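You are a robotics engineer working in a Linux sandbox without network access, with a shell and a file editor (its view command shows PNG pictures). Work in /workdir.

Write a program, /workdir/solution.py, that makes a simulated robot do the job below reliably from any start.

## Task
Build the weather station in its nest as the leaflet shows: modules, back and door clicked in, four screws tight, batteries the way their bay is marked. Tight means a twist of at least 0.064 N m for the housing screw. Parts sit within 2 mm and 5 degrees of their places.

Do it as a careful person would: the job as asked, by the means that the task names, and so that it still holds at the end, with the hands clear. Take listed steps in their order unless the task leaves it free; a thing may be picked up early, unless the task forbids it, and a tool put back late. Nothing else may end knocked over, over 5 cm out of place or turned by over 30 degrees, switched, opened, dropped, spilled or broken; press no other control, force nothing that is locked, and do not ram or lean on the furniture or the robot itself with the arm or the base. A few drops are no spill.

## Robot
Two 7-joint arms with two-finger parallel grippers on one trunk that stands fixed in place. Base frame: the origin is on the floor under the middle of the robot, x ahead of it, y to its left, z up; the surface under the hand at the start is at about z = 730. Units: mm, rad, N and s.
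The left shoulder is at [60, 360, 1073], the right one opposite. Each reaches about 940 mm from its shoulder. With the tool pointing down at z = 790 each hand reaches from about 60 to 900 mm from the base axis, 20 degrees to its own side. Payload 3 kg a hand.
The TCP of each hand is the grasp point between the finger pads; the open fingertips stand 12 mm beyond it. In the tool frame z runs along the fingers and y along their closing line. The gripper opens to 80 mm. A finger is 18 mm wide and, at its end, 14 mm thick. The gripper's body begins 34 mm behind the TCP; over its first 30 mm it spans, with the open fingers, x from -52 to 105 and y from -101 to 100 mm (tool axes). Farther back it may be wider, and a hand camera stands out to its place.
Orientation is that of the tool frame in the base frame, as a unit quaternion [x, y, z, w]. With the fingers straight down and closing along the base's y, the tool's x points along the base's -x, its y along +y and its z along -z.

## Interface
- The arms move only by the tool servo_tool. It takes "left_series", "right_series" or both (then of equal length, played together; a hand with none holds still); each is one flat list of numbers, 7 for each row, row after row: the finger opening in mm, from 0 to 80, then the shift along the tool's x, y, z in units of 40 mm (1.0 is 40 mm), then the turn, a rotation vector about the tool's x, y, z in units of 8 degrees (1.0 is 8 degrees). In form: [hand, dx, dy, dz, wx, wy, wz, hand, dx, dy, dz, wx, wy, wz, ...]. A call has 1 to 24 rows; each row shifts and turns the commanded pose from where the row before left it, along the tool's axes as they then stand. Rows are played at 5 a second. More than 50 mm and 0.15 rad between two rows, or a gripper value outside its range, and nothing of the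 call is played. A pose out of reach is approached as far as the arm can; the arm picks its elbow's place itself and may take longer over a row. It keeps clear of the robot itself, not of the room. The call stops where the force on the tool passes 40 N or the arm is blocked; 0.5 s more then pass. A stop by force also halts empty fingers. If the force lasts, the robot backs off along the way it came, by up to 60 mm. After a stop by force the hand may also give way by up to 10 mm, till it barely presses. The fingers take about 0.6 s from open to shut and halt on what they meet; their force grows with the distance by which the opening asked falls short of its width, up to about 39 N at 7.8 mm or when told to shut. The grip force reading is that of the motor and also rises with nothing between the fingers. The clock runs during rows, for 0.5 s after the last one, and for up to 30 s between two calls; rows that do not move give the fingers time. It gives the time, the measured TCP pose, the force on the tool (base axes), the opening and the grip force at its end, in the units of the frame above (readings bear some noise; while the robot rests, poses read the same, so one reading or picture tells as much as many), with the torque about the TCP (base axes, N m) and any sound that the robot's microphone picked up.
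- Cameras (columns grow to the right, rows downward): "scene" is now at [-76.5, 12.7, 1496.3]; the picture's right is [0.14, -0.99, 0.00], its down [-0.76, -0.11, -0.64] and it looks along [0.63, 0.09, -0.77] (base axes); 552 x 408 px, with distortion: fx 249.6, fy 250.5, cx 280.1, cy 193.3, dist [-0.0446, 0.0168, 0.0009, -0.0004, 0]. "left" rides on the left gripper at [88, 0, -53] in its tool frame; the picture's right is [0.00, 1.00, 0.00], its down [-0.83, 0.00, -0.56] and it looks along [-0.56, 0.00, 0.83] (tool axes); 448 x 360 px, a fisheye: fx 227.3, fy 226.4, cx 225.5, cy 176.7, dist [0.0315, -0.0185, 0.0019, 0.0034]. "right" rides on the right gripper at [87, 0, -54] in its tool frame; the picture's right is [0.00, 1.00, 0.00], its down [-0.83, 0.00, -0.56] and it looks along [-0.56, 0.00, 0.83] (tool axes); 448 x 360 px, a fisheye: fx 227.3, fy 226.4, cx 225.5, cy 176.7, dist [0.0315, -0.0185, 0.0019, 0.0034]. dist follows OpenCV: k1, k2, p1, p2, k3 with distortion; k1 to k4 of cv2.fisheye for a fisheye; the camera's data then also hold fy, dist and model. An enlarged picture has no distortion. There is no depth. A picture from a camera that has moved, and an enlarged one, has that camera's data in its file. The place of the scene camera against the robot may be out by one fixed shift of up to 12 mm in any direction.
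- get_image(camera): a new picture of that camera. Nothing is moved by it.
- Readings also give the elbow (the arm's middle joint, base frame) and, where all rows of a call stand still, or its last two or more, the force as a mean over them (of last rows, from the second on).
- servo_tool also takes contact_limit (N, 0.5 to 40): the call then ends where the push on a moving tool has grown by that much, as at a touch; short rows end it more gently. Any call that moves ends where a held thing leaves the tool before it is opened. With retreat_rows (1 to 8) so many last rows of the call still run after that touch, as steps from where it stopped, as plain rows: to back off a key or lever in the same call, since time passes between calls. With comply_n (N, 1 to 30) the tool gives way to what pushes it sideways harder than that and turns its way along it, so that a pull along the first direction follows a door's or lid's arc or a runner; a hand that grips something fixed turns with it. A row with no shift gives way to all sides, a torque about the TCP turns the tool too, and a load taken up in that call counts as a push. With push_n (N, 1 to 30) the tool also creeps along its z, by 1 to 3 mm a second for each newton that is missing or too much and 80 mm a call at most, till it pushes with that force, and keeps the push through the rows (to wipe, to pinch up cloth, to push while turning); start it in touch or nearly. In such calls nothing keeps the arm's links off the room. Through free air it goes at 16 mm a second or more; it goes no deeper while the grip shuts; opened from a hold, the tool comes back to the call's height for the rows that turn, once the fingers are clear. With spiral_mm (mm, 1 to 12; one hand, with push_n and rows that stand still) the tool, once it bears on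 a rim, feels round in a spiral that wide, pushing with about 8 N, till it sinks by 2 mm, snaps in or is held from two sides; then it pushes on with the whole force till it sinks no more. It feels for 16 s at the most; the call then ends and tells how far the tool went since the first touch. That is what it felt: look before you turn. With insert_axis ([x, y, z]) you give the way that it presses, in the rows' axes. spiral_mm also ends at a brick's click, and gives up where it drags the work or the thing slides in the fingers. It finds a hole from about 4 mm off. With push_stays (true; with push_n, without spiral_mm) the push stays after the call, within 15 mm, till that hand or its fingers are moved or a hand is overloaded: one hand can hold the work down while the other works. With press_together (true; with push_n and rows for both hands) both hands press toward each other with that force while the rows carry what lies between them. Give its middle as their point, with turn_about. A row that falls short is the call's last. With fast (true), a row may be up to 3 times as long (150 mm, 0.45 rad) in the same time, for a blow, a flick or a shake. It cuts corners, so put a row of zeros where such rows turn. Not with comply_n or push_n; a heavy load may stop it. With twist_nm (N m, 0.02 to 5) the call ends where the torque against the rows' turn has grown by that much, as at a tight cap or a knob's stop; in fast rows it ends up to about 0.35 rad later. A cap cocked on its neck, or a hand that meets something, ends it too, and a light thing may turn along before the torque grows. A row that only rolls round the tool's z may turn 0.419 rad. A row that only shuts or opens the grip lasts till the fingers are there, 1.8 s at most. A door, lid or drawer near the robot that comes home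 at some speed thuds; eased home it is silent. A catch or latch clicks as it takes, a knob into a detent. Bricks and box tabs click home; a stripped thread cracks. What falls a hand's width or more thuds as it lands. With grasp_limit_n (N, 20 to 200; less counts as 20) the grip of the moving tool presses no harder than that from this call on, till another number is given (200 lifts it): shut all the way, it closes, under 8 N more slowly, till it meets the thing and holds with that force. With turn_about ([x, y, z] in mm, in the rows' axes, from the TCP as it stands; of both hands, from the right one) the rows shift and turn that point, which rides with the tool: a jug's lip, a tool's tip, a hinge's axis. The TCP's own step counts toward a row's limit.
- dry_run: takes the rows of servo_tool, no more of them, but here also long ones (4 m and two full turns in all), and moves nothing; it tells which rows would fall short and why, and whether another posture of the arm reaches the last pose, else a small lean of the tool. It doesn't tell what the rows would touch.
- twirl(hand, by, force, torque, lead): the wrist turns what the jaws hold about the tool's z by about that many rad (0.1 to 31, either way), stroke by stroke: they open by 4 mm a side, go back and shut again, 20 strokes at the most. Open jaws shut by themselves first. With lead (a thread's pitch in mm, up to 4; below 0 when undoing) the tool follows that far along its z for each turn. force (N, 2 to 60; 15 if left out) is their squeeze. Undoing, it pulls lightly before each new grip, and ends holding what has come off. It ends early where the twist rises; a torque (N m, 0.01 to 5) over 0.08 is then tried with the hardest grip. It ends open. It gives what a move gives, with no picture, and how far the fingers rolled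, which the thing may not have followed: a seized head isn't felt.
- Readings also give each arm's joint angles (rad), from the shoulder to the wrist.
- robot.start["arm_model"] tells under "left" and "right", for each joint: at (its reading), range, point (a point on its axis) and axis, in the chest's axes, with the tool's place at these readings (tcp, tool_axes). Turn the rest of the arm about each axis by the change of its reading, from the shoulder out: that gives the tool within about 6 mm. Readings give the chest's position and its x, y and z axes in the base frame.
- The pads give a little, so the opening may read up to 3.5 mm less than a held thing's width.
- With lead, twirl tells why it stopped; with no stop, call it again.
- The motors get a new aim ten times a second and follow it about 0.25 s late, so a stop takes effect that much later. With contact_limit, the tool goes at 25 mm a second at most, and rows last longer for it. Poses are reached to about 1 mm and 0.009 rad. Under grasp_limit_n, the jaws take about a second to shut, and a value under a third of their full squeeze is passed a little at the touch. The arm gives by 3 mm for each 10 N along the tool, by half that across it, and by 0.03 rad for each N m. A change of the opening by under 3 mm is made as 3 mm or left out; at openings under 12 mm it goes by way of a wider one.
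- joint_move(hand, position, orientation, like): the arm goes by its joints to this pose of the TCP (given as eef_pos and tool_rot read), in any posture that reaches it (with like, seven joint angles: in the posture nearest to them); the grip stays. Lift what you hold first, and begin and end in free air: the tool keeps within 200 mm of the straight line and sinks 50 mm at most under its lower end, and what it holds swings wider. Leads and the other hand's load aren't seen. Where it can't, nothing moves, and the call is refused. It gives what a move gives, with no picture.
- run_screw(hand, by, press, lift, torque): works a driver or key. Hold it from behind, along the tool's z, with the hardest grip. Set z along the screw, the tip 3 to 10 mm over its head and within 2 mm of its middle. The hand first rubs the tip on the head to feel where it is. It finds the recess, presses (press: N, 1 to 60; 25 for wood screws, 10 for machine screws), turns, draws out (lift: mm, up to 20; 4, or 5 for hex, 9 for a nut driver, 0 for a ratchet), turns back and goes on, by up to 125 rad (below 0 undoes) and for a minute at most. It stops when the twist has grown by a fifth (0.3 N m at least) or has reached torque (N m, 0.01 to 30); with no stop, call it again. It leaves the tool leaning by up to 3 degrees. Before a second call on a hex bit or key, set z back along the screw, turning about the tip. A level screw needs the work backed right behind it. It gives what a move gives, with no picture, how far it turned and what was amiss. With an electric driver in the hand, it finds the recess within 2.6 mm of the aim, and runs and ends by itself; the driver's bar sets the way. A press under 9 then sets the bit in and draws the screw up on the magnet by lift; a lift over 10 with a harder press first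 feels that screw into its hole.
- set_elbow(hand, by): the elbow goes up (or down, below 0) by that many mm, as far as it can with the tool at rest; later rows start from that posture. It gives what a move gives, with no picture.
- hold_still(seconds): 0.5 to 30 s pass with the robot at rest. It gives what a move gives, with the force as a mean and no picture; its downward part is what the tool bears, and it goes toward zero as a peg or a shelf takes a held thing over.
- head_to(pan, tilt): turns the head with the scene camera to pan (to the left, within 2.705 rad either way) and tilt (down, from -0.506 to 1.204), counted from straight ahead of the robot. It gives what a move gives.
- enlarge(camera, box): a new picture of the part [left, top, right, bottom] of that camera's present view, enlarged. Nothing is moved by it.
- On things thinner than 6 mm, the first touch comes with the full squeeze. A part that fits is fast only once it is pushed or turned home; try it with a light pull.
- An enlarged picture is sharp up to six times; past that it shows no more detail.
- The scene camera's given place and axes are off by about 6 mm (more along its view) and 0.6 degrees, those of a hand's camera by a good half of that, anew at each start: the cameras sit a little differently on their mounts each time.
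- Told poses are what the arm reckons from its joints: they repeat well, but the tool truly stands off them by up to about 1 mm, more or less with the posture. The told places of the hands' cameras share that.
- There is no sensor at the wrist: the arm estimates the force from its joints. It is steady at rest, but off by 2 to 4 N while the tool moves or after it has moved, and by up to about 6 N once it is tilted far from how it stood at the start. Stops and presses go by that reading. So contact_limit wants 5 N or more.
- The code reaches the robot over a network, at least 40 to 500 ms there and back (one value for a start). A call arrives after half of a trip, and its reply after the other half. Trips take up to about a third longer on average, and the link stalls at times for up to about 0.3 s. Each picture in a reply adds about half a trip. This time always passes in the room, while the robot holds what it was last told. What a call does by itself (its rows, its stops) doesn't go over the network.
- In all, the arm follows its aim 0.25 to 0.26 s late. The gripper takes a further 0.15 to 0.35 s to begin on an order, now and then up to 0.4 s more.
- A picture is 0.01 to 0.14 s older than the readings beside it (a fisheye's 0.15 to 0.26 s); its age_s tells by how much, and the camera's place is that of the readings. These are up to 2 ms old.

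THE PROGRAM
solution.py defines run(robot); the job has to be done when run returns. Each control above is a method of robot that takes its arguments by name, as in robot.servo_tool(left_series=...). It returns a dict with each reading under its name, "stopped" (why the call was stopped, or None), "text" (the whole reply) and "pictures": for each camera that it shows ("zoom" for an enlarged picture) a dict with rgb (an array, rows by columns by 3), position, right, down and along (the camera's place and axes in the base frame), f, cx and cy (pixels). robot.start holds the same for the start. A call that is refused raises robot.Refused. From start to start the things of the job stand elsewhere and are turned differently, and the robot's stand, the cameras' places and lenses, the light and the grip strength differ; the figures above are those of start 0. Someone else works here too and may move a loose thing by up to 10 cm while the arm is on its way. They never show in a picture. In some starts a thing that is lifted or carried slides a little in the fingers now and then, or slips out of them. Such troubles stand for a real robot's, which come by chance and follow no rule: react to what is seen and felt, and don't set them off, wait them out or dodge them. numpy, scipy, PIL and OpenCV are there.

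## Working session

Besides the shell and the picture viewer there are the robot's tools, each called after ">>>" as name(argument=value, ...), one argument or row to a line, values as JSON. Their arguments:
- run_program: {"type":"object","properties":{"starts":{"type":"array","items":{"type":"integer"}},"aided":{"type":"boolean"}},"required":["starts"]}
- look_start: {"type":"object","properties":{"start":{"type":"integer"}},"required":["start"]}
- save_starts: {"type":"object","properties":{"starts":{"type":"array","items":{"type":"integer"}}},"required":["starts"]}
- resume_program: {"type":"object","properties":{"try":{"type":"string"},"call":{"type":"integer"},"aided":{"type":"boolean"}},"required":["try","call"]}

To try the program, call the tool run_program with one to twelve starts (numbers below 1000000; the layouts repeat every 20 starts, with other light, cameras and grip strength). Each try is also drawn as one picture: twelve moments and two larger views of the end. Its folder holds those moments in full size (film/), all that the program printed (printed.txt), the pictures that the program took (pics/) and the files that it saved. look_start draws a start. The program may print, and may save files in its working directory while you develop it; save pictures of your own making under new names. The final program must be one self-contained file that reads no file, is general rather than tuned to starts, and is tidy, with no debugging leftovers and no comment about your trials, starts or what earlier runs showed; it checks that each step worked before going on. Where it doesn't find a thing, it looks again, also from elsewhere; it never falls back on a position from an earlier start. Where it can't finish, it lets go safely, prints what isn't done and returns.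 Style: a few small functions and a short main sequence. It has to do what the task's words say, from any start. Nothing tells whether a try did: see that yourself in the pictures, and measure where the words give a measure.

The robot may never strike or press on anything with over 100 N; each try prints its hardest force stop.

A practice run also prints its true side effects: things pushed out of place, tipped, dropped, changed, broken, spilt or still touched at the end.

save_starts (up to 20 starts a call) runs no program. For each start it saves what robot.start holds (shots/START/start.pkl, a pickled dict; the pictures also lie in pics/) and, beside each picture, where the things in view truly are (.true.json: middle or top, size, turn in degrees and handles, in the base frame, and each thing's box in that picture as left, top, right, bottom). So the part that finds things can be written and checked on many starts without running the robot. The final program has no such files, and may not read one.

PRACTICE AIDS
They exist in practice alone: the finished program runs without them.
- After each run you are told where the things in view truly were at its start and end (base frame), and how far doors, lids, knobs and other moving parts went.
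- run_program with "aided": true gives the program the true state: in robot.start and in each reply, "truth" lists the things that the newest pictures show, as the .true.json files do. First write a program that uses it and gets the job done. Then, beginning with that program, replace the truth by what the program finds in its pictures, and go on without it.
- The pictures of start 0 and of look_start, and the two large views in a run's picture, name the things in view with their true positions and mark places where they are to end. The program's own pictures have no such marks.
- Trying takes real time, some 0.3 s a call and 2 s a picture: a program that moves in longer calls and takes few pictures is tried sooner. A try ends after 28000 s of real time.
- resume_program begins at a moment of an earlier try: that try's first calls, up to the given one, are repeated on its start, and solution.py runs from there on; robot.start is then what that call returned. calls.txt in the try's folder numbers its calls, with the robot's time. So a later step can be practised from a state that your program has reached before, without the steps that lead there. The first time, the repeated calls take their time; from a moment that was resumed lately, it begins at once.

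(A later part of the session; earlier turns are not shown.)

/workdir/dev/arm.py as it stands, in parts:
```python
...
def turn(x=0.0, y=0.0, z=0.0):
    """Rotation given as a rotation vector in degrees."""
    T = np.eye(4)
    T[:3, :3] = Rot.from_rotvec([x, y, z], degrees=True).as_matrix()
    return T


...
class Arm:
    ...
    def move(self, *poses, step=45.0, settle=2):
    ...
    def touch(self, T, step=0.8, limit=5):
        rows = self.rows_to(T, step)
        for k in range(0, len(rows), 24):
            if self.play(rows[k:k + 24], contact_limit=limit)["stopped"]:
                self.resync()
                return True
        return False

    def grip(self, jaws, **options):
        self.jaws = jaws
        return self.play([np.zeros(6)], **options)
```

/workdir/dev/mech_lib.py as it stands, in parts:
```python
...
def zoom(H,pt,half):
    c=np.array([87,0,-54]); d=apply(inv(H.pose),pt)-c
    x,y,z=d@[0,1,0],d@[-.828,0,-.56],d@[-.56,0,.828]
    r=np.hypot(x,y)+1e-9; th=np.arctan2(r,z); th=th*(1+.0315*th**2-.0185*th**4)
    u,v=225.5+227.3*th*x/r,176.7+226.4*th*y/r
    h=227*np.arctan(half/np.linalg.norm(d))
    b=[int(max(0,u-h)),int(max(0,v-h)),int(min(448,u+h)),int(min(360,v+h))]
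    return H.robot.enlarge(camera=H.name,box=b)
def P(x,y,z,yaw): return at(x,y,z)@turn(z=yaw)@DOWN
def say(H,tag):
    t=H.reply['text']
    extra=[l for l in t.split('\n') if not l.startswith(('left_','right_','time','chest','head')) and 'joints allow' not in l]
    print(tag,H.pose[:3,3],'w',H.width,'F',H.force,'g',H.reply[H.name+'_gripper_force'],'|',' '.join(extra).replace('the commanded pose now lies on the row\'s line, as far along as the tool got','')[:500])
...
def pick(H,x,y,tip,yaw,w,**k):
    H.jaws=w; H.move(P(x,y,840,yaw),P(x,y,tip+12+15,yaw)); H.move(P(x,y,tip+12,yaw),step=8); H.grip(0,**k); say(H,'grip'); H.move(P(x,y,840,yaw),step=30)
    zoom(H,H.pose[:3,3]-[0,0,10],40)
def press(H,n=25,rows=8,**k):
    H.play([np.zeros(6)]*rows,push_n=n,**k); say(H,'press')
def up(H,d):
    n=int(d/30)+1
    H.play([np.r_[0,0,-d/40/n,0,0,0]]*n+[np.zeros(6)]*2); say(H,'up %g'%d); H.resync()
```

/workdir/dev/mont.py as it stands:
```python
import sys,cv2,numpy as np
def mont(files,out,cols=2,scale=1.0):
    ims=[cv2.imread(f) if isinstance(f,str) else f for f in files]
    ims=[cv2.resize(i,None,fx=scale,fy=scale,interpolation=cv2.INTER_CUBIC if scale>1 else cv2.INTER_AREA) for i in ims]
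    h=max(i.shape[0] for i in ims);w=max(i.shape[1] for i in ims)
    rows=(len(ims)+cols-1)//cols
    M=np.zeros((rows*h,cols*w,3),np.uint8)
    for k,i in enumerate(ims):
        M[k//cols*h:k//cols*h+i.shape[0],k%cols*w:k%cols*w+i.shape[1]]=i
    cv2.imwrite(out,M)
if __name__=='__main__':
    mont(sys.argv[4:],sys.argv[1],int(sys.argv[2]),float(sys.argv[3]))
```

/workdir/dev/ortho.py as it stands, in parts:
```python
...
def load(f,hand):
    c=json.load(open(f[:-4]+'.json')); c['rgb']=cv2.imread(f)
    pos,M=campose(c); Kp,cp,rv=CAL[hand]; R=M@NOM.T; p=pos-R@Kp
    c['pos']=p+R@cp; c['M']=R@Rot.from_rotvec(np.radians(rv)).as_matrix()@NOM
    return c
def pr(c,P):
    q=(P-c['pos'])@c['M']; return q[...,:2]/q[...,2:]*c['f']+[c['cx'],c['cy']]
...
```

View /workdir/dev/m.png

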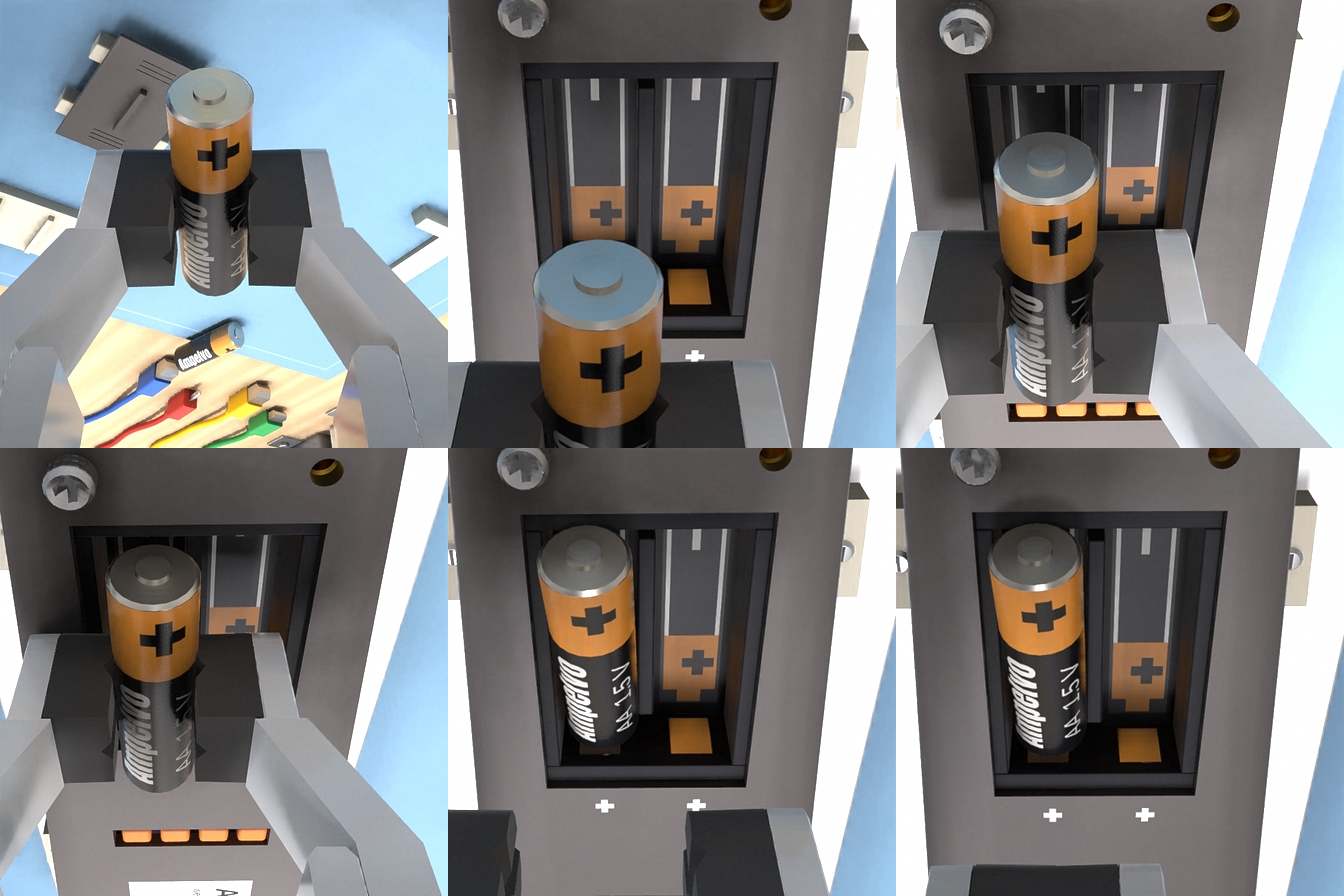

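```bash
cd /workdir; cat dev/ortho.py; cat > dev/t.py <<'EOF'
def run(robot):
    L,R=Arm(robot,'left'),Arm(robot,'right')
    try:
        L.jaws=30; up(L,80); L.jaws=80
        for yaw,d in ((-90,-25),(-90,-60),(90,40),(0,0),(-180,0)):
            off=turn(z=yaw)[:3,:3]@[1,0,0]
            p=np.array([566,141,825])+off*(25 if d==-25 else 60 if d==-60 else 30)
            L.move(P(*p,yaw)); zoom(L,[566,141,775],42); print(L.pose)
        L.move(P(483,-150,830,-90)); zoom(L,[483,-160,749],42)
        L.move(P(483,-160,790,-45)); zoom(L,[483,-160,749],42)
    except Trouble as e: print(e); print(L.reply['text'][-500:]); print(R.reply['text'][-500:])
EOF
sed -i 's/; print(L.pose)$//' dev/t.py
cat dev/arm.py dev/mech_lib.py dev/t.py > solution.py
```

```text
import json,cv2,numpy as np,sys,glob
sys.path.insert(0,'/workdir/dev')
from calib import campose,NOM,Rot
CAL={'left':([87.3,.1,-52.8],[80.27,3.27,-51.5],[-.14,.41,.21]),'right':([87.14,.09,-55.4],[87.9,2.1,-59.4],[-.04,.33,.07])}
def load(f,hand):
    c=json.load(open(f[:-4]+'.json')); c['rgb']=cv2.imread(f)
    pos,M=campose(c); Kp,cp,rv=CAL[hand]; R=M@NOM.T; p=pos-R@Kp
    c['pos']=p+R@cp; c['M']=R@Rot.from_rotvec(np.radians(rv)).as_matrix()@NOM
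    return c
def pr(c,P):
    q=(P-c['pos'])@c['M']; return q[...,:2]/q[...,2:]*c['f']+[c['cx'],c['cy']]
def ray(c,uv):
    d=c['M']@np.array([(uv[0]-c['cx'])/c['f'],(uv[1]-c['cy'])/c['f'],1]); return d/np.linalg.norm(d)
def onz(c,uv,z):
    d=ray(c,uv); return c['pos']+d*(z-c['pos'][2])/d[2]
def tri(*obs):
    A=0;b=0
    for c,uv in obs:
        d=ray(c,uv);Q=np.eye(3)-np.outer(d,d);A=A+Q;b=b+Q@c['pos']
    return np.linalg.solve(A,b)
def ortho(c,org,z,xr,yr,k=8,grid=10,gamma=.6):
    X,Y=np.meshgrid(np.arange(xr[0]*k,xr[1]*k)/k,np.arange(yr[0]*k,yr[1]*k)/k,indexing='ij')
    uv=pr(c,np.dstack([X+org[0],Y+org[1],X*0+z])).astype(np.float32)
    im=cv2.remap(c['rgb'],uv[...,0],uv[...,1],cv2.INTER_CUBIC)
    im=(255*(im/255.)**gamma).astype(np.uint8); o=im.copy()
    for x in range(-200,200,grid):
        r=int((x-xr[0])*k); cv2.line(o,(0,r),(9999,r),(0,0,255),1); cv2.putText(im,str(x),(0,r),0,.4,(0,255,255));cv2.putText(o,str(x),(0,r),0,.4,(0,255,255))
        r=int((x-yr[0])*k); cv2.line(o,(r,0),(r,9999),(0,0,255),1); cv2.putText(im,str(x),(r,10),0,.4,(0,255,255));cv2.putText(o,str(x),(r,10),0,.4,(0,255,255))
    return cv2.addWeighted(im,.7,o,.3,0)
F=sorted(glob.glob('/workdir/runs/004_start0/pics/*_zoom.png'))
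C=[load(f,'left' if i<11 else 'right') for i,f in enumerate(F)]
```

>>> resume_program(
  try="020_start0",
  call=148,
  aided=true,
)

```text
start 0: the program ran to its end; ended at 581 s after 15 calls; force stops 0; side effects: none; picture: runs/035_start0/film.png
truly, at the start (base frame, mm): display glass middle [466.0, 350.0, 747.0], turned -90.0 degrees; backlight panel middle [550.0, 350.0, 747.0], turned -90.0 degrees; speaker middle [563.0, -278.0, 745.0], turned -109.0 degrees; main board middle [668.0, -195.0, 752.0], turned -90.0 degrees; key block middle [606.0, -220.0, 749.0], turned 24.0 degrees; radio module middle [673.0, -63.0, 745.0], turned -158.0 degrees; pressure module middle [626.0, -79.0, 744.0], turned 35.0 degrees; station back housing middle [668.0, 355.0, 750.0], turned -90.0 degrees; housing screw middle [461.0, -21.0, 741.0], turned 53.0 degrees; housing screw middle [472.0, 28.0, 741.0], turned 149.0 degrees; housing screw middle [484.0, -34.0, 741.0], turned 178.0 degrees; battery door middle [483.0, -160.0, 749.0], turned -90.0 degrees; black and copper battery middle [477.0, -90.0, 745.0], turned 123.0 degrees; black and copper battery middle [619.0, -320.0, 745.0], turned 78.0 degrees; screw rack middle [468.0, 150.0, 743.0], turned 0.0 degrees; glass rest middle [508.0, 350.0, 742.0], turned -90.0 degrees
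truly, at the end (base frame, mm): key block middle [567.0, 73.0, 770.0], turned 91.0 degrees; station back housing middle [566.0, 74.0, 768.0], turned -90.0 degrees; housing screw middle [547.0, 180.0, 776.0], turned -79.0 degrees; housing screw middle [461.0, -20.0, 741.0], turned 108.0 degrees; housing screw middle [471.0, 28.0, 741.0], turned -156.0 degrees; battery door middle [483.0, -160.0, 749.0], turned -90.0 degrees; black and copper battery middle [477.0, -90.0, 745.0], turned 124.0 degrees; black and copper battery middle [619.0, -320.0, 745.0], turned 78.0 degrees; cover rest middle [483.0, -160.0, 742.0], turned -90.0 degrees; battery cradle middle [473.0, -265.0, 742.0], turned -90.0 degrees; cross screwdriver middle [418.0, -10.0, 753.0], turned -90.0 degrees; circuit board rest middle [668.0, -195.0, 742.0], turned -90.0 degrees; station front housing middle [566.0, 74.0, 761.0], turned -90.0 degrees; light blue kit board middle [548.0, 75.0, 734.0], turned -90.0 degrees; assembly nest middle [566.0, 74.0, 746.0], turned -89.0 degrees; blue plug middle [624.0, -400.0, 736.0], turned 0.0 degrees
up 80 [545.5 177.7 875. ] w 30.1 F [-1.3  1.6 -1.2] g 0.0 |
```

```bash
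cd /workdir; python3 - <<'EOF'
import sys; sys.path.insert(0,'dev')
from ortho import *
from mont import mont
fs=sorted(glob.glob('runs/035_start0/pics/*zoom.png'))[-7:]
ims=[]
for f in fs[1:]:
    im=cv2.imread(f); ims.append((255*(im/255.)**.5).astype(np.uint8))
cv2.imwrite('dev/m.png',np.vstack([np.hstack(ims[:3]),np.hstack(ims[3:])]))
print(fs)
EOF
```

```text
['runs/035_start0/pics/201_zoom.png', 'runs/035_start0/pics/203_zoom.png', 'runs/035_start0/pics/205_zoom.png', 'runs/035_start0/pics/207_zoom.png', 'runs/035_start0/pics/209_zoom.png', 'runs/035_start0/pics/211_zoom.png', 'runs/035_start0/pics/214_zoom.png']
```

View /workdir/dev/m.png

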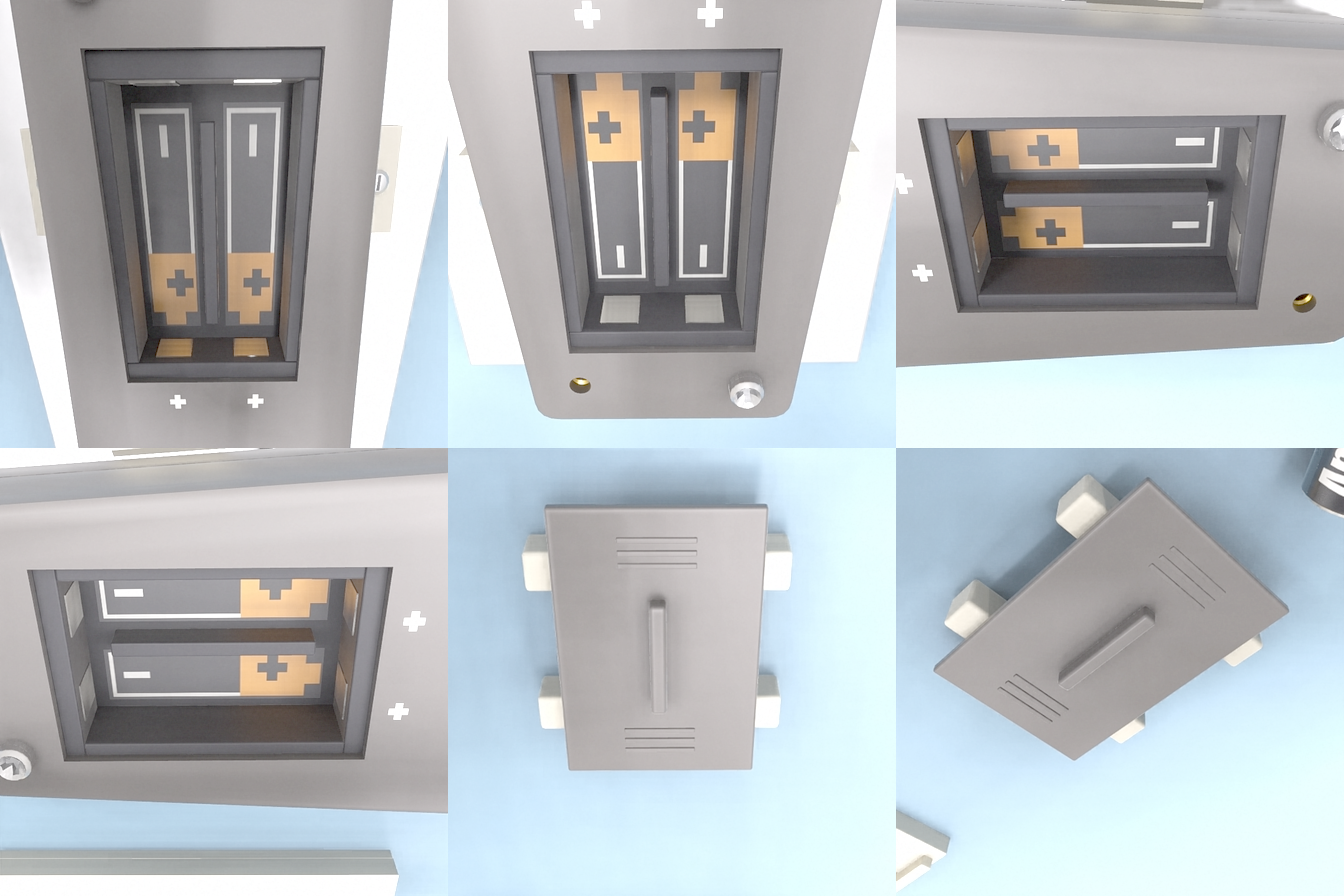

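```bash
cd /workdir; cat > dev/o1.py <<'EOF'
import sys; sys.path.insert(0,'dev')
from ortho import *
from scipy.ndimage import gaussian_filter1d as gf
fs=sorted(glob.glob('runs/035_start0/pics/*zoom.png'))[-7:]
C=[load(f,'left') for f in fs]
np.set_printoptions(precision=1,suppress=True)
def prof(c,z,axis,fix,rng,org=(566,74)):
    t=np.arange(rng[0],rng[1],.05); acc=0
    for f in np.linspace(fix[0],fix[1],15):
        P=np.c_[t*0+f,t,t*0+z] if axis=='y' else np.c_[t,t*0+f,t*0+z]
        uv=pr(c,P+[org[0],org[1],0]).astype(np.float32)
        acc=acc+cv2.remap(c['rgb'].astype(np.float32),uv[None,:,0],uv[None,:,1],cv2.INTER_LINEAR)[0].mean(1)/15
    g=gf(np.sqrt(acc),3,order=1)*20
    k=[i for i in range(1,len(t)-1) if abs(g[i])>abs(g[i-1]) and abs(g[i])>=abs(g[i+1]) and abs(g[i])>.5]
    return ' '.join('%.2f(%+.1f)'%(t[i],g[i]) for i in k)
for z in (780,777.5):
  print('z',z)
  for i in range(5):
    print(i,'y-',prof(C[i],z,'y',(-2,2),(33,46)),' | y+',prof(C[i],z,'y',(-2,2),(88,100)))
  for i in range(5):
    print(i,'x-',prof(C[i],z,'x',(60,75),(-23,-13)),' | x+',prof(C[i],z,'x',(60,75),(13,23)))
EOF
python3 dev/o1.py
```

```text
z 780
0 y- 37.20(-13.2) 38.20(-0.8) 39.10(+2.7) 42.80(-6.5)  | y+ 90.30(-4.5) 92.30(+3.3) 93.60(+3.5) 96.90(+8.0)
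1 y- 36.90(-8.1) 38.20(+2.6) 41.80(-4.6)  | y+ 89.15(-0.5) 90.50(-0.5) 92.00(+5.5) 92.55(-2.2) 92.85(+1.7) 96.15(-6.3) 96.60(+16.4)
2 y- 36.75(-12.3) 37.40(+1.2) 40.15(-4.6) 42.30(-3.0) 43.95(+5.0)  | y+ 90.95(+4.5) 91.50(-1.3) 94.40(-1.0) 95.00(+1.2) 95.60(+1.5) 96.60(+6.2)
3 y- 37.30(-12.7) 38.05(-3.7) 38.90(+3.9) 41.70(-5.1) 42.10(+1.2) 45.60(-9.5)  | y+ 89.75(+6.5) 92.05(-0.6) 92.40(-0.5) 92.75(+1.4) 93.20(-0.9) 96.10(-1.8) 96.50(+4.3) 97.10(+5.9)
4 y- 36.50(-13.5) 37.35(+2.8) 40.75(-5.4) 41.15(+0.6) 41.80(-0.6) 42.30(+0.6) 42.80(+0.6) 43.90(-6.0) 44.40(+0.6)  | y+ 88.25(+6.2) 90.05(-0.8) 91.95(+3.9) 95.40(-2.6) 95.80(+2.7) 96.40(+9.1)
0 x- -19.40(-12.3) -18.65(+3.7) -16.50(-3.6) -16.10(+2.2) -13.60(-2.5)  | x+ 13.45(-4.0) 14.00(-1.3) 14.75(+2.7) 16.25(-2.3) 16.65(+2.9) 18.75(-4.2) 19.40(+11.4)
1 x- -19.40(-6.3) -18.90(-3.2) -18.45(+1.1) -16.10(+2.7) -13.65(-5.3)  | x+ 13.40(-4.8) 14.10(-2.7) 14.70(+6.3) 16.20(-0.9) 16.60(+3.1) 18.80(-4.0) 19.40(+11.3)
2 x- -20.15(-9.6) -19.45(+2.2) -17.35(-1.4) -17.00(+2.7) -15.25(-6.9) -14.55(+0.5) -13.95(+3.7) -13.35(+15.8)  | x+ 13.20(+5.3) 15.40(-0.9) 15.80(+2.4) 17.95(-3.3) 18.75(+11.5)
3 x- -20.10(-9.2) -18.50(-0.8) -18.10(+5.0)  | x+ 14.40(+4.4) 15.05(-1.1) 15.65(-0.7) 16.50(-0.8) 16.95(-0.7) 17.85(+1.2) 18.70(+7.5)
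4 x- -19.85(-7.9) -19.00(-1.2) -18.25(+2.1) -16.20(+1.0) -15.65(-4.6)  | x+ 17.15(-4.2) 17.50(+0.5) 19.05(+9.5)
z 777.5
0 y- 34.95(-13.0) 36.00(-0.8) 36.95(+2.6) 40.70(-6.4)  | y+ 89.45(-4.4) 91.50(+3.3) 92.85(+3.6) 96.20(+8.0)
1 y- 35.60(-8.0) 36.90(+2.5) 40.60(-4.5)  | y+ 92.10(+5.4) 92.65(-2.2) 93.00(+1.8) 96.35(-6.4) 96.80(+16.2)
2 y- 37.25(-12.3) 37.95(+1.2) 40.80(-4.6) 42.95(-3.2) 44.65(+5.2)  | y+ 92.85(+4.5) 93.45(-1.2) 96.45(-1.0) 97.00(+1.2) 97.65(+1.5) 98.65(+6.1)
3 y- 36.45(-13.3) 37.20(-3.3) 38.05(+3.7) 40.95(-5.4) 41.35(+0.9) 44.45(+0.5) 45.00(-8.8)  | y+ 90.25(+5.1) 93.30(+1.7) 93.75(-0.9) 96.80(-1.9) 97.20(+4.3) 97.75(+5.8)
4 y- 35.80(-13.7) 36.65(+2.9) 40.15(-5.6) 41.85(-0.5) 42.40(+0.8) 43.40(-4.3) 43.90(+0.6) 45.80(+0.8)  | y+ 88.25(-0.5) 88.85(+4.4) 90.15(-0.7) 92.70(+4.0) 96.20(-2.8) 96.60(+2.7) 97.25(+9.3)
0 x- -20.05(-12.3) -19.25(+3.7) -17.00(-3.5) -16.60(+2.1) -14.10(-2.2) -13.35(+0.9)  | x+ 13.15(-5.9) 13.65(-4.0) 14.25(-1.2) 15.05(+2.3) 16.60(-2.3) 16.95(+2.9) 19.15(-4.1) 19.80(+10.9)
1 x- -20.00(-6.2) -19.50(-3.2) -19.05(+1.1) -16.65(+2.8) -14.10(-5.1) -13.40(+0.5)  | x+ 13.15(-6.0) 13.65(-4.8) 14.35(-2.6) 15.00(+6.4) 16.55(-0.9) 16.95(+3.1) 19.20(-4.2) 19.80(+11.5)
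2 x- -20.60(-9.6) -19.90(+2.2) -17.75(-1.4) -17.35(+2.7) -15.55(-6.8) -14.20(+3.6) -13.65(+15.8)  | x+ 13.55(+6.0) 15.90(-0.9) 16.25(+2.4) 18.50(-3.3) 19.30(+11.4)
3 x- -19.35(-9.1) -17.65(-0.9) -17.30(+5.0)  | x+ 16.10(+4.4) 16.75(-1.1) 17.35(-0.7) 18.20(-0.8) 18.75(-0.7) 19.65(+1.2) 20.50(+7.4)
4 x- -21.70(-7.8) -20.80(-1.2) -20.05(+2.1) -17.95(+1.0) -17.35(-4.6)  | x+ 16.25(-4.2) 16.65(+0.5) 18.25(+9.6)
```

```bash
cd /workdir; cat > dev/t.py <<'EOF'
def trb(r):
    print('    ',[(t['name'][-7:],t['centre'],t['yaw'],t['tilt']) for t in r['truth'] if 'batt' in t['name'] and 'crad' not in t['name']])
def run(robot):
    L,R=Arm(robot,'left'),Arm(robot,'right')
    try:
        L.jaws=30; up(L,80)
        L.move(P(477,-90,900,-90)); 
        pick(L,477,-90,743,124,30); trb(zoom(L,L.pose[:3,3]-[0,0,10],40))
        x,y=557,140.2
        L.move(P(500,0,850,-90),P(x,y,830,-90)); 
        L.move(P(x,y,800,-90)); trb(zoom(L,[567,141,775],40))
        print(L.touch(P(x,y,780,-90))); say(L,'touch'); trb(zoom(L,[567,141,775],40))
        L.grip(22); L.move(P(x,y,830,-90)); trb(zoom(L,[567,141,775],40))
        L.grip(0); L.move(P(x+1.5,y,830,0),P(x+1.5,y,803,0)); print(L.touch(P(x+1.5,y,775,0))); say(L,'touch')
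        press(L,20); up(L,50);  trb(zoom(L,[567,141,775],40))
        L.move(P(500,400,950,-90))
        R.move(P(619,-320,900,78))
        pick(R,619,-320,743,78-180,30); trb(zoom(R,R.pose[:3,3]-[0,0,10],40))
        x,y=575,140.2; H=R
        H.move(P(550,0,850,90),P(x,y,830,90)); 
        H.move(P(x,y,800,90)); trb(zoom(H,[567,141,775],40))
        print(H.touch(P(x,y,780,90))); say(H,'touch'); trb(zoom(H,[567,141,775],40))
        H.grip(22); H.move(P(x,y,830,90)); trb(zoom(H,[567,141,775],40))
        H.grip(0); H.move(P(x-1.5,y,830,0),P(x-1.5,y,803,0)); print(H.touch(P(x-1.5,y,775,0))); say(H,'touch')
        press(H,20); up(H,50);  trb(zoom(H,[567,141,775],40))
    except Trouble as e: print(e); print(L.reply['text'][-500:]); print(R.reply['text'][-500:])
EOF
cat dev/arm.py dev/mech_lib.py dev/t.py > solution.py
```

```text
(no output)
```

>>> resume_program(
  try="020_start0",
  call=148,
  aided=true,
)

```text
start 0: the program ran to its end; ended at 641 s after 46 calls; force stops 0; side effects: none; picture: runs/036_start0/film.png
truly, at the start (base frame, mm): display glass middle [466.0, 350.0, 747.0], turned -90.0 degrees; backlight panel middle [550.0, 350.0, 747.0], turned -90.0 degrees; speaker middle [563.0, -278.0, 745.0], turned -109.0 degrees; main board middle [668.0, -195.0, 752.0], turned -90.0 degrees; key block middle [606.0, -220.0, 749.0], turned 24.0 degrees; radio module middle [673.0, -63.0, 745.0], turned -158.0 degrees; pressure module middle [626.0, -79.0, 744.0], turned 35.0 degrees; station back housing middle [668.0, 355.0, 750.0], turned -90.0 degrees; housing screw middle [461.0, -21.0, 741.0], turned 53.0 degrees; housing screw middle [472.0, 28.0, 741.0], turned 149.0 degrees; housing screw middle [484.0, -34.0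, 741.0], turned 178.0 degrees; battery door middle [483.0, -160.0, 749.0], turned -90.0 degrees; black and copper battery middle [477.0, -90.0, 745.0], turned 123.0 degrees; black and copper battery middle [619.0, -320.0, 745.0], turned 78.0 degrees; screw rack middle [468.0, 150.0, 743.0], turned 0.0 degrees; glass rest middle [508.0, 350.0, 742.0], turned -90.0 degrees
truly, at the end (base frame, mm): main board middle [567.0, 71.0, 763.0], turned -89.0 degrees; key block middle [568.0, 73.0, 770.0], turned 91.0 degrees; station back housing middle [567.0, 74.0, 768.0], turned -90.0 degrees; housing screw middle [548.0, 180.0, 776.0], turned -79.0 degrees; housing screw middle [461.0, -20.0, 741.0], turned 108.0 degrees; housing screw middle [471.0, 28.0, 741.0], turned -156.0 degrees; housing screw middle [484.0, -35.0, 741.0], turned -127.0 degrees; battery door middle [483.0, -160.0, 749.0], turned -90.0 degrees; black and copper battery middle [558.0, 139.0, 778.0], turned -88.0 degrees; black and copper battery middle [576.0, 141.0, 771.0], turned -90.0 degrees; station front housing middle [567.0, 74.0, 761.0], turned -90.0 degrees; assembly nest middle [566.0, 74.0, 746.0], turned -89.0 degrees; light blue kit board middle [548.0, 75.0, 734.0], turned -90.0 degrees; screw rack middle [468.0, 150.0, 743.0], turned 0.0 degrees; glass rest middle [508.0, 350.0, 742.0], turned -90.0 degrees; cross screwdriver middle [418.0, -10.0, 753.0], turned -90.0 degrees
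0 [545.6 178.2 875.1] w 30.1 F [-1.3  1.2 -0.9] g 0.0 | 
grip [478.  -90.4 755.4] w 12.8 F [1.  1.2 3.3] g 38.8 | 
     [('ry door', [483.0, -160.0, 749.0], -90.0, 0), ('battery', [478.0, -89.0, 830.0], 124.0, 0), ('battery', [619.0, -320.0, 745.0], 78.0, 0)]
     [('ry door', [483.0, -160.0, 749.0], -90.0, 0), ('battery', [557.0, 141.0, 791.0], -90.0, 1), ('battery', [619.0, -320.0, 745.0], 78.0, 0)]
True
touch [557.6 139.9 795. ] w 12.8 F [-2.8  0.5  1.5] g 39.1 | stopped in row 11 (left hand): the force on the tool changed by as much as was asked; 
     [('ry door', [483.0, -160.0, 749.0], -90.0, 0), ('battery', [557.0, 140.0, 785.0], -90.0, 1), ('battery', [619.0, -320.0, 745.0], 78.0, 0)]
     [('ry door', [483.0, -160.0, 749.0], -90.0, 0), ('battery', [557.0, 139.0, 777.0], -89.0, 18), ('battery', [619.0, -320.0, 745.0], 78.0, 0)]
True
touch [558.1 140.4 801. ] w 0.0 F [-2.3  1.1 -0.4] g 29.9 | stopped in row 6 (left hand): the force on the tool changed by as much as was asked; 
press [560.  140.3 800.7] w 0.0 F [-6.6  6.  21.1] g 30.0 | 
up 50 [558.1 140.3 840.9] w 0.0 F [-1.1  0.6  0.4] g 30.5 | 
     [('ry door', [483.0, -160.0, 749.0], -90.0, 0), ('battery', [558.0, 138.0, 778.0], -89.0, 18), ('battery', [619.0, -320.0, 745.0], 78.0, 0)]
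grip [ 618.2 -319.8  755.7] w 12.8 F [-1.2  0.4 -1. ] g 38.8 | 
     [('ry door', [483.0, -160.0, 749.0], -90.0, 0), ('battery', [558.0, 138.0, 778.0], -89.0, 18), ('battery', [619.0, -321.0, 830.0], 78.0, 0)]
     [('ry door', [483.0, -160.0, 749.0], -90.0, 0), ('battery', [558.0, 138.0, 778.0], -89.0, 18), ('battery', [575.0, 140.0, 788.0], -90.0, 0)]
True
touch [575.  140.8 798.4] w 12.8 F [-2.   1.9  0.7] g 39.0 | stopped in row 8 (right hand): the force on the tool changed by as much as was asked; 
     [('ry door', [483.0, -160.0, 749.0], -90.0, 0), ('battery', [558.0, 138.0, 778.0], -88.0, 18), ('battery', [576.0, 141.0, 786.0], -90.0, 0)]
     [('ry door', [483.0, -160.0, 749.0], -90.0, 0), ('battery', [558.0, 138.0, 778.0], -88.0, 18), ('battery', [575.0, 140.0, 776.0], -91.0, 34)]
True
touch [573.6 139.2 793.9] w 0.0 F [0.5 0.3 2.3] g 29.7 | stopped in row 14 (right hand): the force on the tool changed by as much as was asked; 
press [574.9 140.8 789. ] w 0.0 F [-2.2 -1.9 19.9] g 29.9 | heard: snap
up 50 [572.8 138.9 828.3] w 0.0 F [-0.7  0.1  0.5] g 30.6 | 
     [('ry door', [483.0, -160.0, 749.0], -90.0, 0), ('battery', [558.0, 139.0, 778.0], -88.0, 18), ('battery', [576.0, 141.0, 771.0], -90.0, 30)]
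```

```bash
cd /workdir; cat > dev/t.py <<'EOF'
def trb(r):
    print('    ',[(t['name'][-7:],t['centre'],t['yaw'],t['tilt']) for t in r['truth'] if 'batt' in t['name'] and 'crad' not in t['name']])
def batt(H,x,y,yaw,dx):
        H.move(P(520,0,850,yaw),P(x,y,830,yaw)); 
        H.move(P(x,y,800,yaw)); trb(zoom(H,[567,141,775],40))
        for z in (797,795,793,791,789):
            H.move(P(x,y,z,yaw),step=1,settle=3); say(H,'z%d'%z)
        trb(zoom(H,[567,141,775],40))
        H.grip(22); H.move(P(x,y,830,yaw)); trb(zoom(H,[567,141,775],40))
        H.grip(0); H.move(P(x+dx,y,830,0),P(x+dx,y,798,0))
        press(H,20); up(H,50);  trb(zoom(H,[567,141,775],40))
def run(robot):
    L,R=Arm(robot,'left'),Arm(robot,'right')
    try:
        L.jaws=30; up(L,80)
        L.move(P(477,-90,900,-90)); 
        pick(L,477,-90,743.5,124,30)
        batt(L,557,140.2,-90,1.5)
        L.move(P(500,400,950,-90))
        R.move(P(619,-320,900,78))
        pick(R,619,-320,743,78-180,30)
        batt(R,575.3,140.2,90,-1.5)
        H=R; pick(H,483,-160,749,90,20); trb(zoom(H,H.pose[:3,3]-[0,0,10],40))
        x,y=566.5,140.6
        H.move(P(x,y,830,90),P(x,y,800,90)); trb(zoom(H,[567,141,775],40))
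        for z in (796,794,792,790):
            H.move(P(x,y,z,90),step=1,settle=3); say(H,'z%d'%z)
        trb(zoom(H,[567,141,775],40)); press(H,20); trb(zoom(H,[567,141,775],40)); H.grip(20); up(H,50); trb(zoom(H,[567,141,775],40))
    except Trouble as e: print(e); print(L.reply['text'][-500:]); print(R.reply['text'][-500:])
EOF
cat dev/arm.py dev/mech_lib.py dev/t.py > solution.py
```

```text
(no output)
```

>>> resume_program(
  try="020_start0",
  call=148,
  aided=true,
)

```text
start 0: the program ran to its end; ended at 679 s after 68 calls; force stops 0; side effects: none; picture: runs/037_start0/film.png
truly, at the start (base frame, mm): display glass middle [466.0, 350.0, 747.0], turned -90.0 degrees; backlight panel middle [550.0, 350.0, 747.0], turned -90.0 degrees; speaker middle [563.0, -278.0, 745.0], turned -109.0 degrees; main board middle [668.0, -195.0, 752.0], turned -90.0 degrees; key block middle [606.0, -220.0, 749.0], turned 24.0 degrees; radio module middle [673.0, -63.0, 745.0], turned -158.0 degrees; pressure module middle [626.0, -79.0, 744.0], turned 35.0 degrees; station back housing middle [668.0, 355.0, 750.0], turned -90.0 degrees; housing screw middle [461.0, -21.0, 741.0], turned 53.0 degrees; housing screw middle [472.0, 28.0, 741.0], turned 149.0 degrees; housing screw middle [484.0, -34.0, 741.0], turned 178.0 degrees; battery door middle [483.0, -160.0, 749.0], turned -90.0 degrees; black and copper battery middle [477.0, -90.0, 745.0], turned 123.0 degrees; black and copper battery middle [619.0, -320.0, 745.0], turned 78.0 degrees; screw rack middle [468.0, 150.0, 743.0], turned 0.0 degrees; glass rest middle [508.0, 350.0, 742.0], turned -90.0 degrees
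truly, at the end (base frame, mm): key block middle [568.0, 73.0, 770.0], turned 91.0 degrees; station back housing middle [567.0, 74.0, 768.0], turned -90.0 degrees; housing screw middle [548.0, 180.0, 776.0], turned -79.0 degrees; housing screw middle [461.0, -20.0, 741.0], turned 108.0 degrees; housing screw middle [471.0, 28.0, 741.0], turned -156.0 degrees; housing screw middle [484.0, -35.0, 741.0], turned -127.0 degrees; battery door middle [567.0, 141.0, 782.0], turned -90.0 degrees; black and copper battery middle [557.0, 141.0, 770.0], turned -90.0 degrees; station front housing middle [567.0, 74.0, 761.0], turned -90.0 degrees; assembly nest middle [567.0, 74.0, 746.0], turned -90.0 degrees; light blue kit board middle [548.0, 75.0, 734.0], turned -90.0 degrees; screw rack middle [468.0, 150.0, 743.0], turned 0.0 degrees; glass rest middle [508.0, 350.0, 742.0], turned -90.0 degrees; cross screwdriver middle [418.0, -10.0, 753.0], turned -90.0 degrees; shield roof middle [645.0, 548.0, 738.0], turned -90.0 degrees; leaflet middle [869.0, 72.0, 863.0], turned -93.0 degrees
s [560.4 140.7 789.6] w 0.0 F [-2.9  5.5 18.3] g 30.3 | heard: snap
up 50 [559.1 140.6 831.3] w 0.0 F [-0.1  0.7 -3.2] g 30.0 | 
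     [('ry door', [483.0, -160.0, 749.0], -90.0, 0), ('battery', [557.0, 141.0, 770.0], -90.0, 9), ('battery', [619.0, -320.0, 745.0], 78.0, 0)]
grip [ 618.9 -319.4  755.3] w 12.8 F [-1.9 -0.8 -0.8] g 39.0 | 
     [('ry door', [483.0, -160.0, 749.0], -90.0, 0), ('battery', [557.0, 141.0, 770.0], -90.0, 9), ('battery', [576.0, 140.0, 790.0], -90.0, 0)]
z797 [575.  140.4 796.8] w 12.8 F [-2.8  2.8 -1.3] g 39.1 | 
z795 [575.3 140.5 795.4] w 12.8 F [-3.2  3.  -1.4] g 39.5 | 
z793 [575.2 140.3 793.3] w 12.8 F [-3.3  3.4 -0.9] g 38.5 | 
z791 [575.1 140.5 791.4] w 12.8 F [-3.1  3.4  0.9] g 38.9 | 
z789 [575.2 140.6 791.3] w 12.8 F [-4.1  2.2  3.8] g 39.3 | 
     [('ry door', [483.0, -160.0, 749.0], -90.0, 0), ('battery', [557.0, 141.0, 770.0], -90.0, 9), ('battery', [576.0, 141.0, 781.0], -90.0, 0)]
     [('ry door', [483.0, -160.0, 749.0], -90.0, 0), ('battery', [557.0, 141.0, 770.0], -90.0, 9), ('battery', [575.0, 141.0, 776.0], -90.0, 20)]
press [575.4 141.4 788.9] w 0.0 F [-5.3 -3.3 19.6] g 30.1 | heard: snap
up 50 [573.7 140.1 827.6] w 0.0 F [0.1 2.  1.1] g 30.3 | 
     [('ry door', [483.0, -160.0, 749.0], -90.0, 0), ('battery', [557.0, 141.0, 770.0], -90.0, 9), ('battery', [575.0, 141.0, 771.0], -90.0, 7)]
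grip [ 483.5 -160.1  760.4] w 1.8 F [-0.1  2.  -1.2] g 39.0 | 
     [('ry door', [484.0, -160.0, 827.0], -90.0, 0), ('battery', [557.0, 141.0, 770.0], -90.0, 9), ('battery', [575.0, 141.0, 771.0], -90.0, 7)]
     [('ry door', [567.0, 141.0, 789.0], -90.0, 0), ('battery', [557.0, 141.0, 770.0], -90.0, 9), ('battery', [575.0, 141.0, 771.0], -90.0, 7)]
z796 [566.1 140.6 796.3] w 1.8 F [-0.8 -0.1  0.8] g 38.9 | 
z794 [565.9 140.7 794.2] w 1.8 F [-0.4  0.   1.6] g 38.9 | 
z792 [566.  140.7 793.7] w 1.8 F [-1.4 -1.2  5.1] g 38.9 | 
z790 [566.  140.8 793.7] w 1.8 F [-2.4 -0.5  8.7] g 38.8 | 
     [('ry door', [567.0, 141.0, 782.0], -90.0, 1), ('battery', [557.0, 141.0, 770.0], -90.0, 9), ('battery', [575.0, 141.0, 771.0], -90.0, 7)]
press [566.  141.4 793. ] w 1.8 F [-6.4 -3.8 19.7] g 38.8 | 
     [('ry door', [567.0, 142.0, 782.0], -90.0, 2), ('battery', [557.0, 141.0, 770.0], -90.0, 9), ('battery', [576.0, 141.0, 771.0], -90.0, 7)]
up 50 [566.  140.2 832.7] w 19.8 F [-1.8  1.5  0.3] g 0.0 | 
     [('ry door', [567.0, 141.0, 782.0], -90.0, 0), ('battery', [557.0, 141.0, 770.0], -90.0, 9), ('battery', [576.0, 141.0, 771.0], -90.0, 7)]
```

```bash
cd /workdir; head -12 runs/037_start0/printed.txt | cut -c1-150; python3 dev/mont.py dev/m.png 3 1 $(ls runs/037_start0/pics/*zoom.png | tail -7 | sed -n '1p;3,7p')
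```

```text
up 80 [545.5 177.7 875. ] w 30.1 F [-1.3  1.6 -1.2] g 0.0 | 
grip [478.3 -89.6 755.6] w 12.8 F [1.  1.2 4.2] g 38.8 | 
     [('ry door', [483.0, -160.0, 749.0], -90.0, 0), ('battery', [557.0, 141.0, 792.0], -90.0, 2), ('battery', [619.0, -320.0, 745.0], 78.0, 0)]
z797 [557.5 140.8 798.6] w 12.8 F [-0.7  1.   1.2] g 39.2 | 
z795 [557.6 141.  796.1] w 12.8 F [-0.9  0.6  1.8] g 39.4 | 
z793 [557.4 140.6 794.4] w 12.8 F [-0.8  0.7  1.7] g 39.4 | 
z791 [557.7 140.9 792.5] w 12.8 F [-0.5  0.7  3. ] g 38.8 | 
z789 [557.7 140.9 792.3] w 12.8 F [-1.3  1.2  6.6] g 38.5 | 
     [('ry door', [483.0, -160.0, 749.0], -90.0, 0), ('battery', [558.0, 141.0, 782.0], -90.0, 2), ('battery', [619.0, -320.0, 745.0], 78.0, 0)]
     [('ry door', [483.0, -160.0, 749.0], -90.0, 0), ('battery', [557.0, 141.0, 776.0], -90.0, 2), ('battery', [619.0, -320.0, 745.0], 78.0, 0)]
press [560.4 140.7 789.6] w 0.0 F [-2.9  5.5 18.3] g 30.3 | heard: snap
up 50 [559.1 140.6 831.3] w 0.0 F [-0.1  0.7 -3.2] g 30.0 | 
```

View /workdir/dev/m.png

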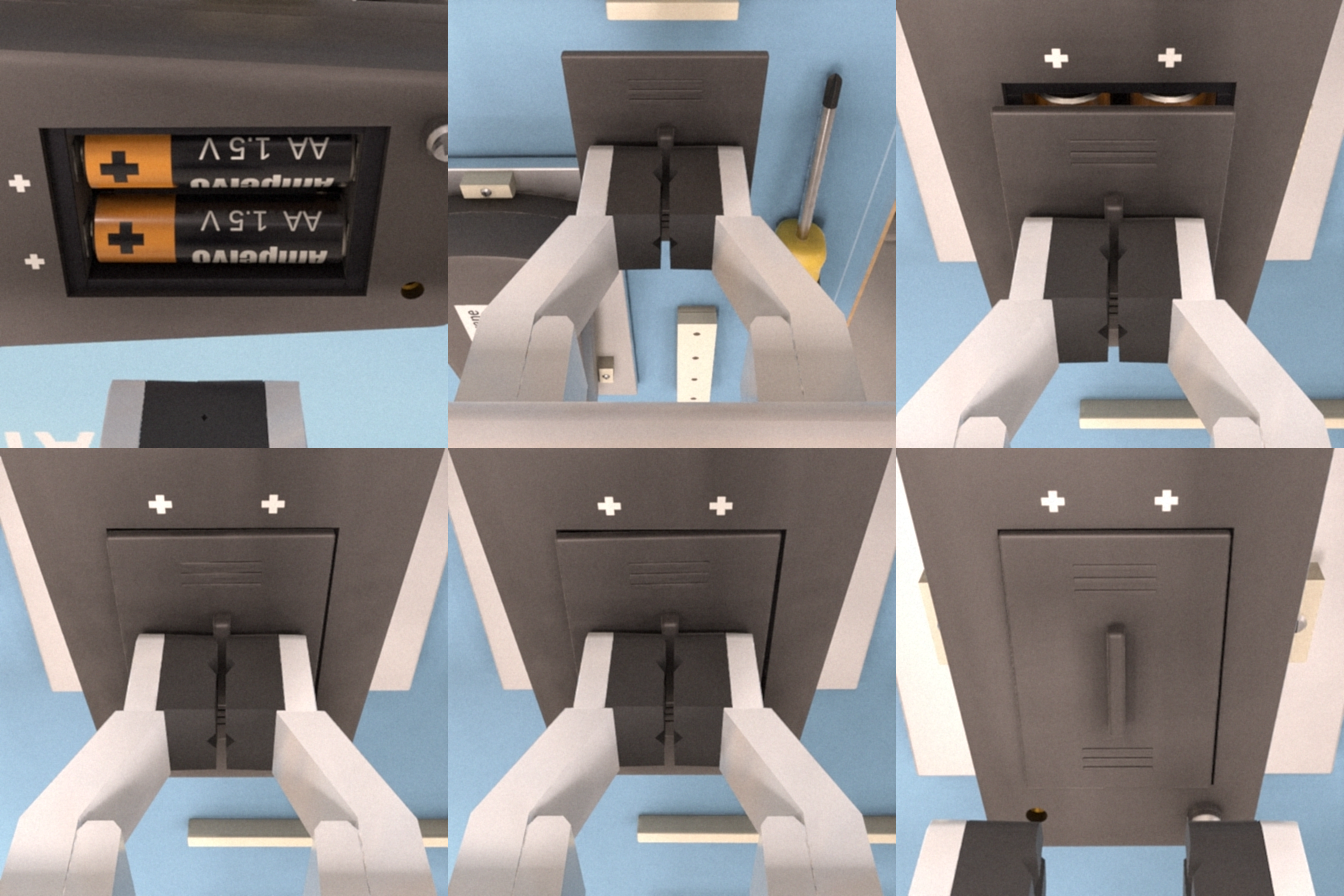

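```bash
cd /workdir; tail -2 runs/037_start0/calls.txt; cat > dev/t.py <<'EOF'
def trb(r,n='door'):
    print('    ',[(t['name'][-7:],t['centre'],t['yaw'],t['tilt'],t['size']) for t in r['truth'] if n in t['name']])
def run(robot):
    L,R=Arm(robot,'left'),Arm(robot,'right')
    try:
        H=R; H.grip(0); x,y=566.5,140.6
        H.move(P(x,y,802,90))
        for n in (10,20,25,30):
            press(H,n,6); trb(zoom(H,[567,141,775],40))
        up(H,50); trb(zoom(H,[567,141,775],40))
        H.jaws=60
        H.move(P(470,0,830,90)); r=zoom(H,[461,-20,741],14); trb(r,'screw'); zoom(H,[471,28,741],14); zoom(H,[484,-35,741],14)
    except Trouble as e: print(e); print(L.reply['text'][-500:]); print(R.reply['text'][-500:])
EOF
cat dev/arm.py dev/mech_lib.py dev/t.py > solution.py
```

```text
215 678.0 s servo_tool
216 678.3 s enlarge
```

>>> resume_program(
  try="037_start0",
  call=216,
  aided=true,
)

```text
start 0: the program ran to its end; ended at 697 s after 16 calls; force stops 0; side effects: none; picture: runs/038_start0/film.png
truly, at the start (base frame, mm): display glass middle [466.0, 350.0, 747.0], turned -90.0 degrees; backlight panel middle [550.0, 350.0, 747.0], turned -90.0 degrees; speaker middle [563.0, -278.0, 745.0], turned -109.0 degrees; main board middle [668.0, -195.0, 752.0], turned -90.0 degrees; key block middle [606.0, -220.0, 749.0], turned 24.0 degrees; radio module middle [673.0, -63.0, 745.0], turned -158.0 degrees; pressure module middle [626.0, -79.0, 744.0], turned 35.0 degrees; station back housing middle [668.0, 355.0, 750.0], turned -90.0 degrees; housing screw middle [461.0, -21.0, 741.0], turned 53.0 degrees; housing screw middle [472.0, 28.0, 741.0], turned 149.0 degrees; housing screw middle [484.0, -34.0, 741.0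], turned 178.0 degrees; battery door middle [483.0, -160.0, 749.0], turned -90.0 degrees; black and copper battery middle [477.0, -90.0, 745.0], turned 123.0 degrees; black and copper battery middle [619.0, -320.0, 745.0], turned 78.0 degrees; screw rack middle [468.0, 150.0, 743.0], turned 0.0 degrees; glass rest middle [508.0, 350.0, 742.0], turned -90.0 degrees
truly, at the end (base frame, mm): key block middle [568.0, 74.0, 770.0], turned 91.0 degrees; station back housing middle [567.0, 75.0, 768.0], turned -89.0 degrees; housing screw middle [548.0, 181.0, 776.0], turned -79.0 degrees; housing screw middle [461.0, -20.0, 741.0], turned 108.0 degrees; housing screw middle [471.0, 28.0, 741.0], turned -156.0 degrees; housing screw middle [484.0, -35.0, 741.0], turned -127.0 degrees; battery door middle [567.0, 142.0, 781.0], turned -89.0 degrees; black and copper battery middle [558.0, 142.0, 770.0], turned -89.0 degrees; cross screwdriver middle [418.0, -10.0, 753.0], turned -90.0 degrees; station front housing middle [567.0, 75.0, 761.0], turned -90.0 degrees; light blue kit board middle [548.0, 75.0, 734.0], turned -90.0 degrees; assembly nest middle [567.0, 74.0, 746.0], turned -90.0 degrees; screw rack middle [468.0, 150.0, 743.0], turned 0.0 degrees; cover rest middle [483.0, -160.0, 742.0], turned -90.0 degrees; glass rest middle [508.0, 350.0, 742.0], turned -90.0 degrees; battery cradle middle [473.0, -265.0, 742.0], turned -90.0 degrees
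press [567.3 140.8 795.8] w 0.0 F [-5.9 -3.  10.4] g 29.9 | 
     [('ry door', [567.0, 142.0, 782.0], -90.0, 0, [59.0, 38.0, 6.0])]
press [567.4 141.  795.5] w 0.0 F [-8.3 -5.3 20.2] g 30.3 | 
     [('ry door', [567.0, 142.0, 782.0], -90.0, 0, [59.0, 38.0, 6.0])]
press [567.  140.8 794.5] w 0.0 F [-10.4  -7.8  24.4] g 29.7 | heard: snap
     [('ry door', [567.0, 142.0, 781.0], -90.0, 0, [59.0, 38.0, 6.0])]
press [567.1 140.9 794.4] w 0.0 F [-11.6 -10.9  30. ] g 30.1 | 
     [('ry door', [567.0, 142.0, 781.0], -90.0, 0, [59.0, 38.0, 6.0])]
up 50 [566.5 140.1 828.4] w 0.0 F [ 0.4  0.5 -0.8] g 30.7 | 
     [('ry door', [567.0, 142.0, 781.0], -89.0, 0, [59.0, 38.0, 6.0])]
     [('g screw', [548.0, 181.0, 776.0], -79.0, 0, [7.0, 7.0, 16.0]), ('g screw', [461.0, -20.0, 741.0], 108.0, 80, [7.0, 7.0, 16.0]), ('g screw', [471.0, 28.0, 741.0], -156.0, 80, [7.0, 7.0, 16.0]), ('g screw', [484.0, -35.0, 741.0], -127.0, 80, [7.0, 7.0, 16.0]), ('wdriver', [418.0, -10.0, 753.0], -90.0, 0, [204.0, 34.0, 31.0]), ('ew rack', [468.0, 150.0, 743.0], 0.0, 0, [24.0, 128.0, 11.0])]
```

```bash
cd /workdir; python3 dev/mont.py dev/m.png 2 1 $(ls runs/038_start0/pics/*zoom.png | tail -4)
```

```text
(no output)
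```

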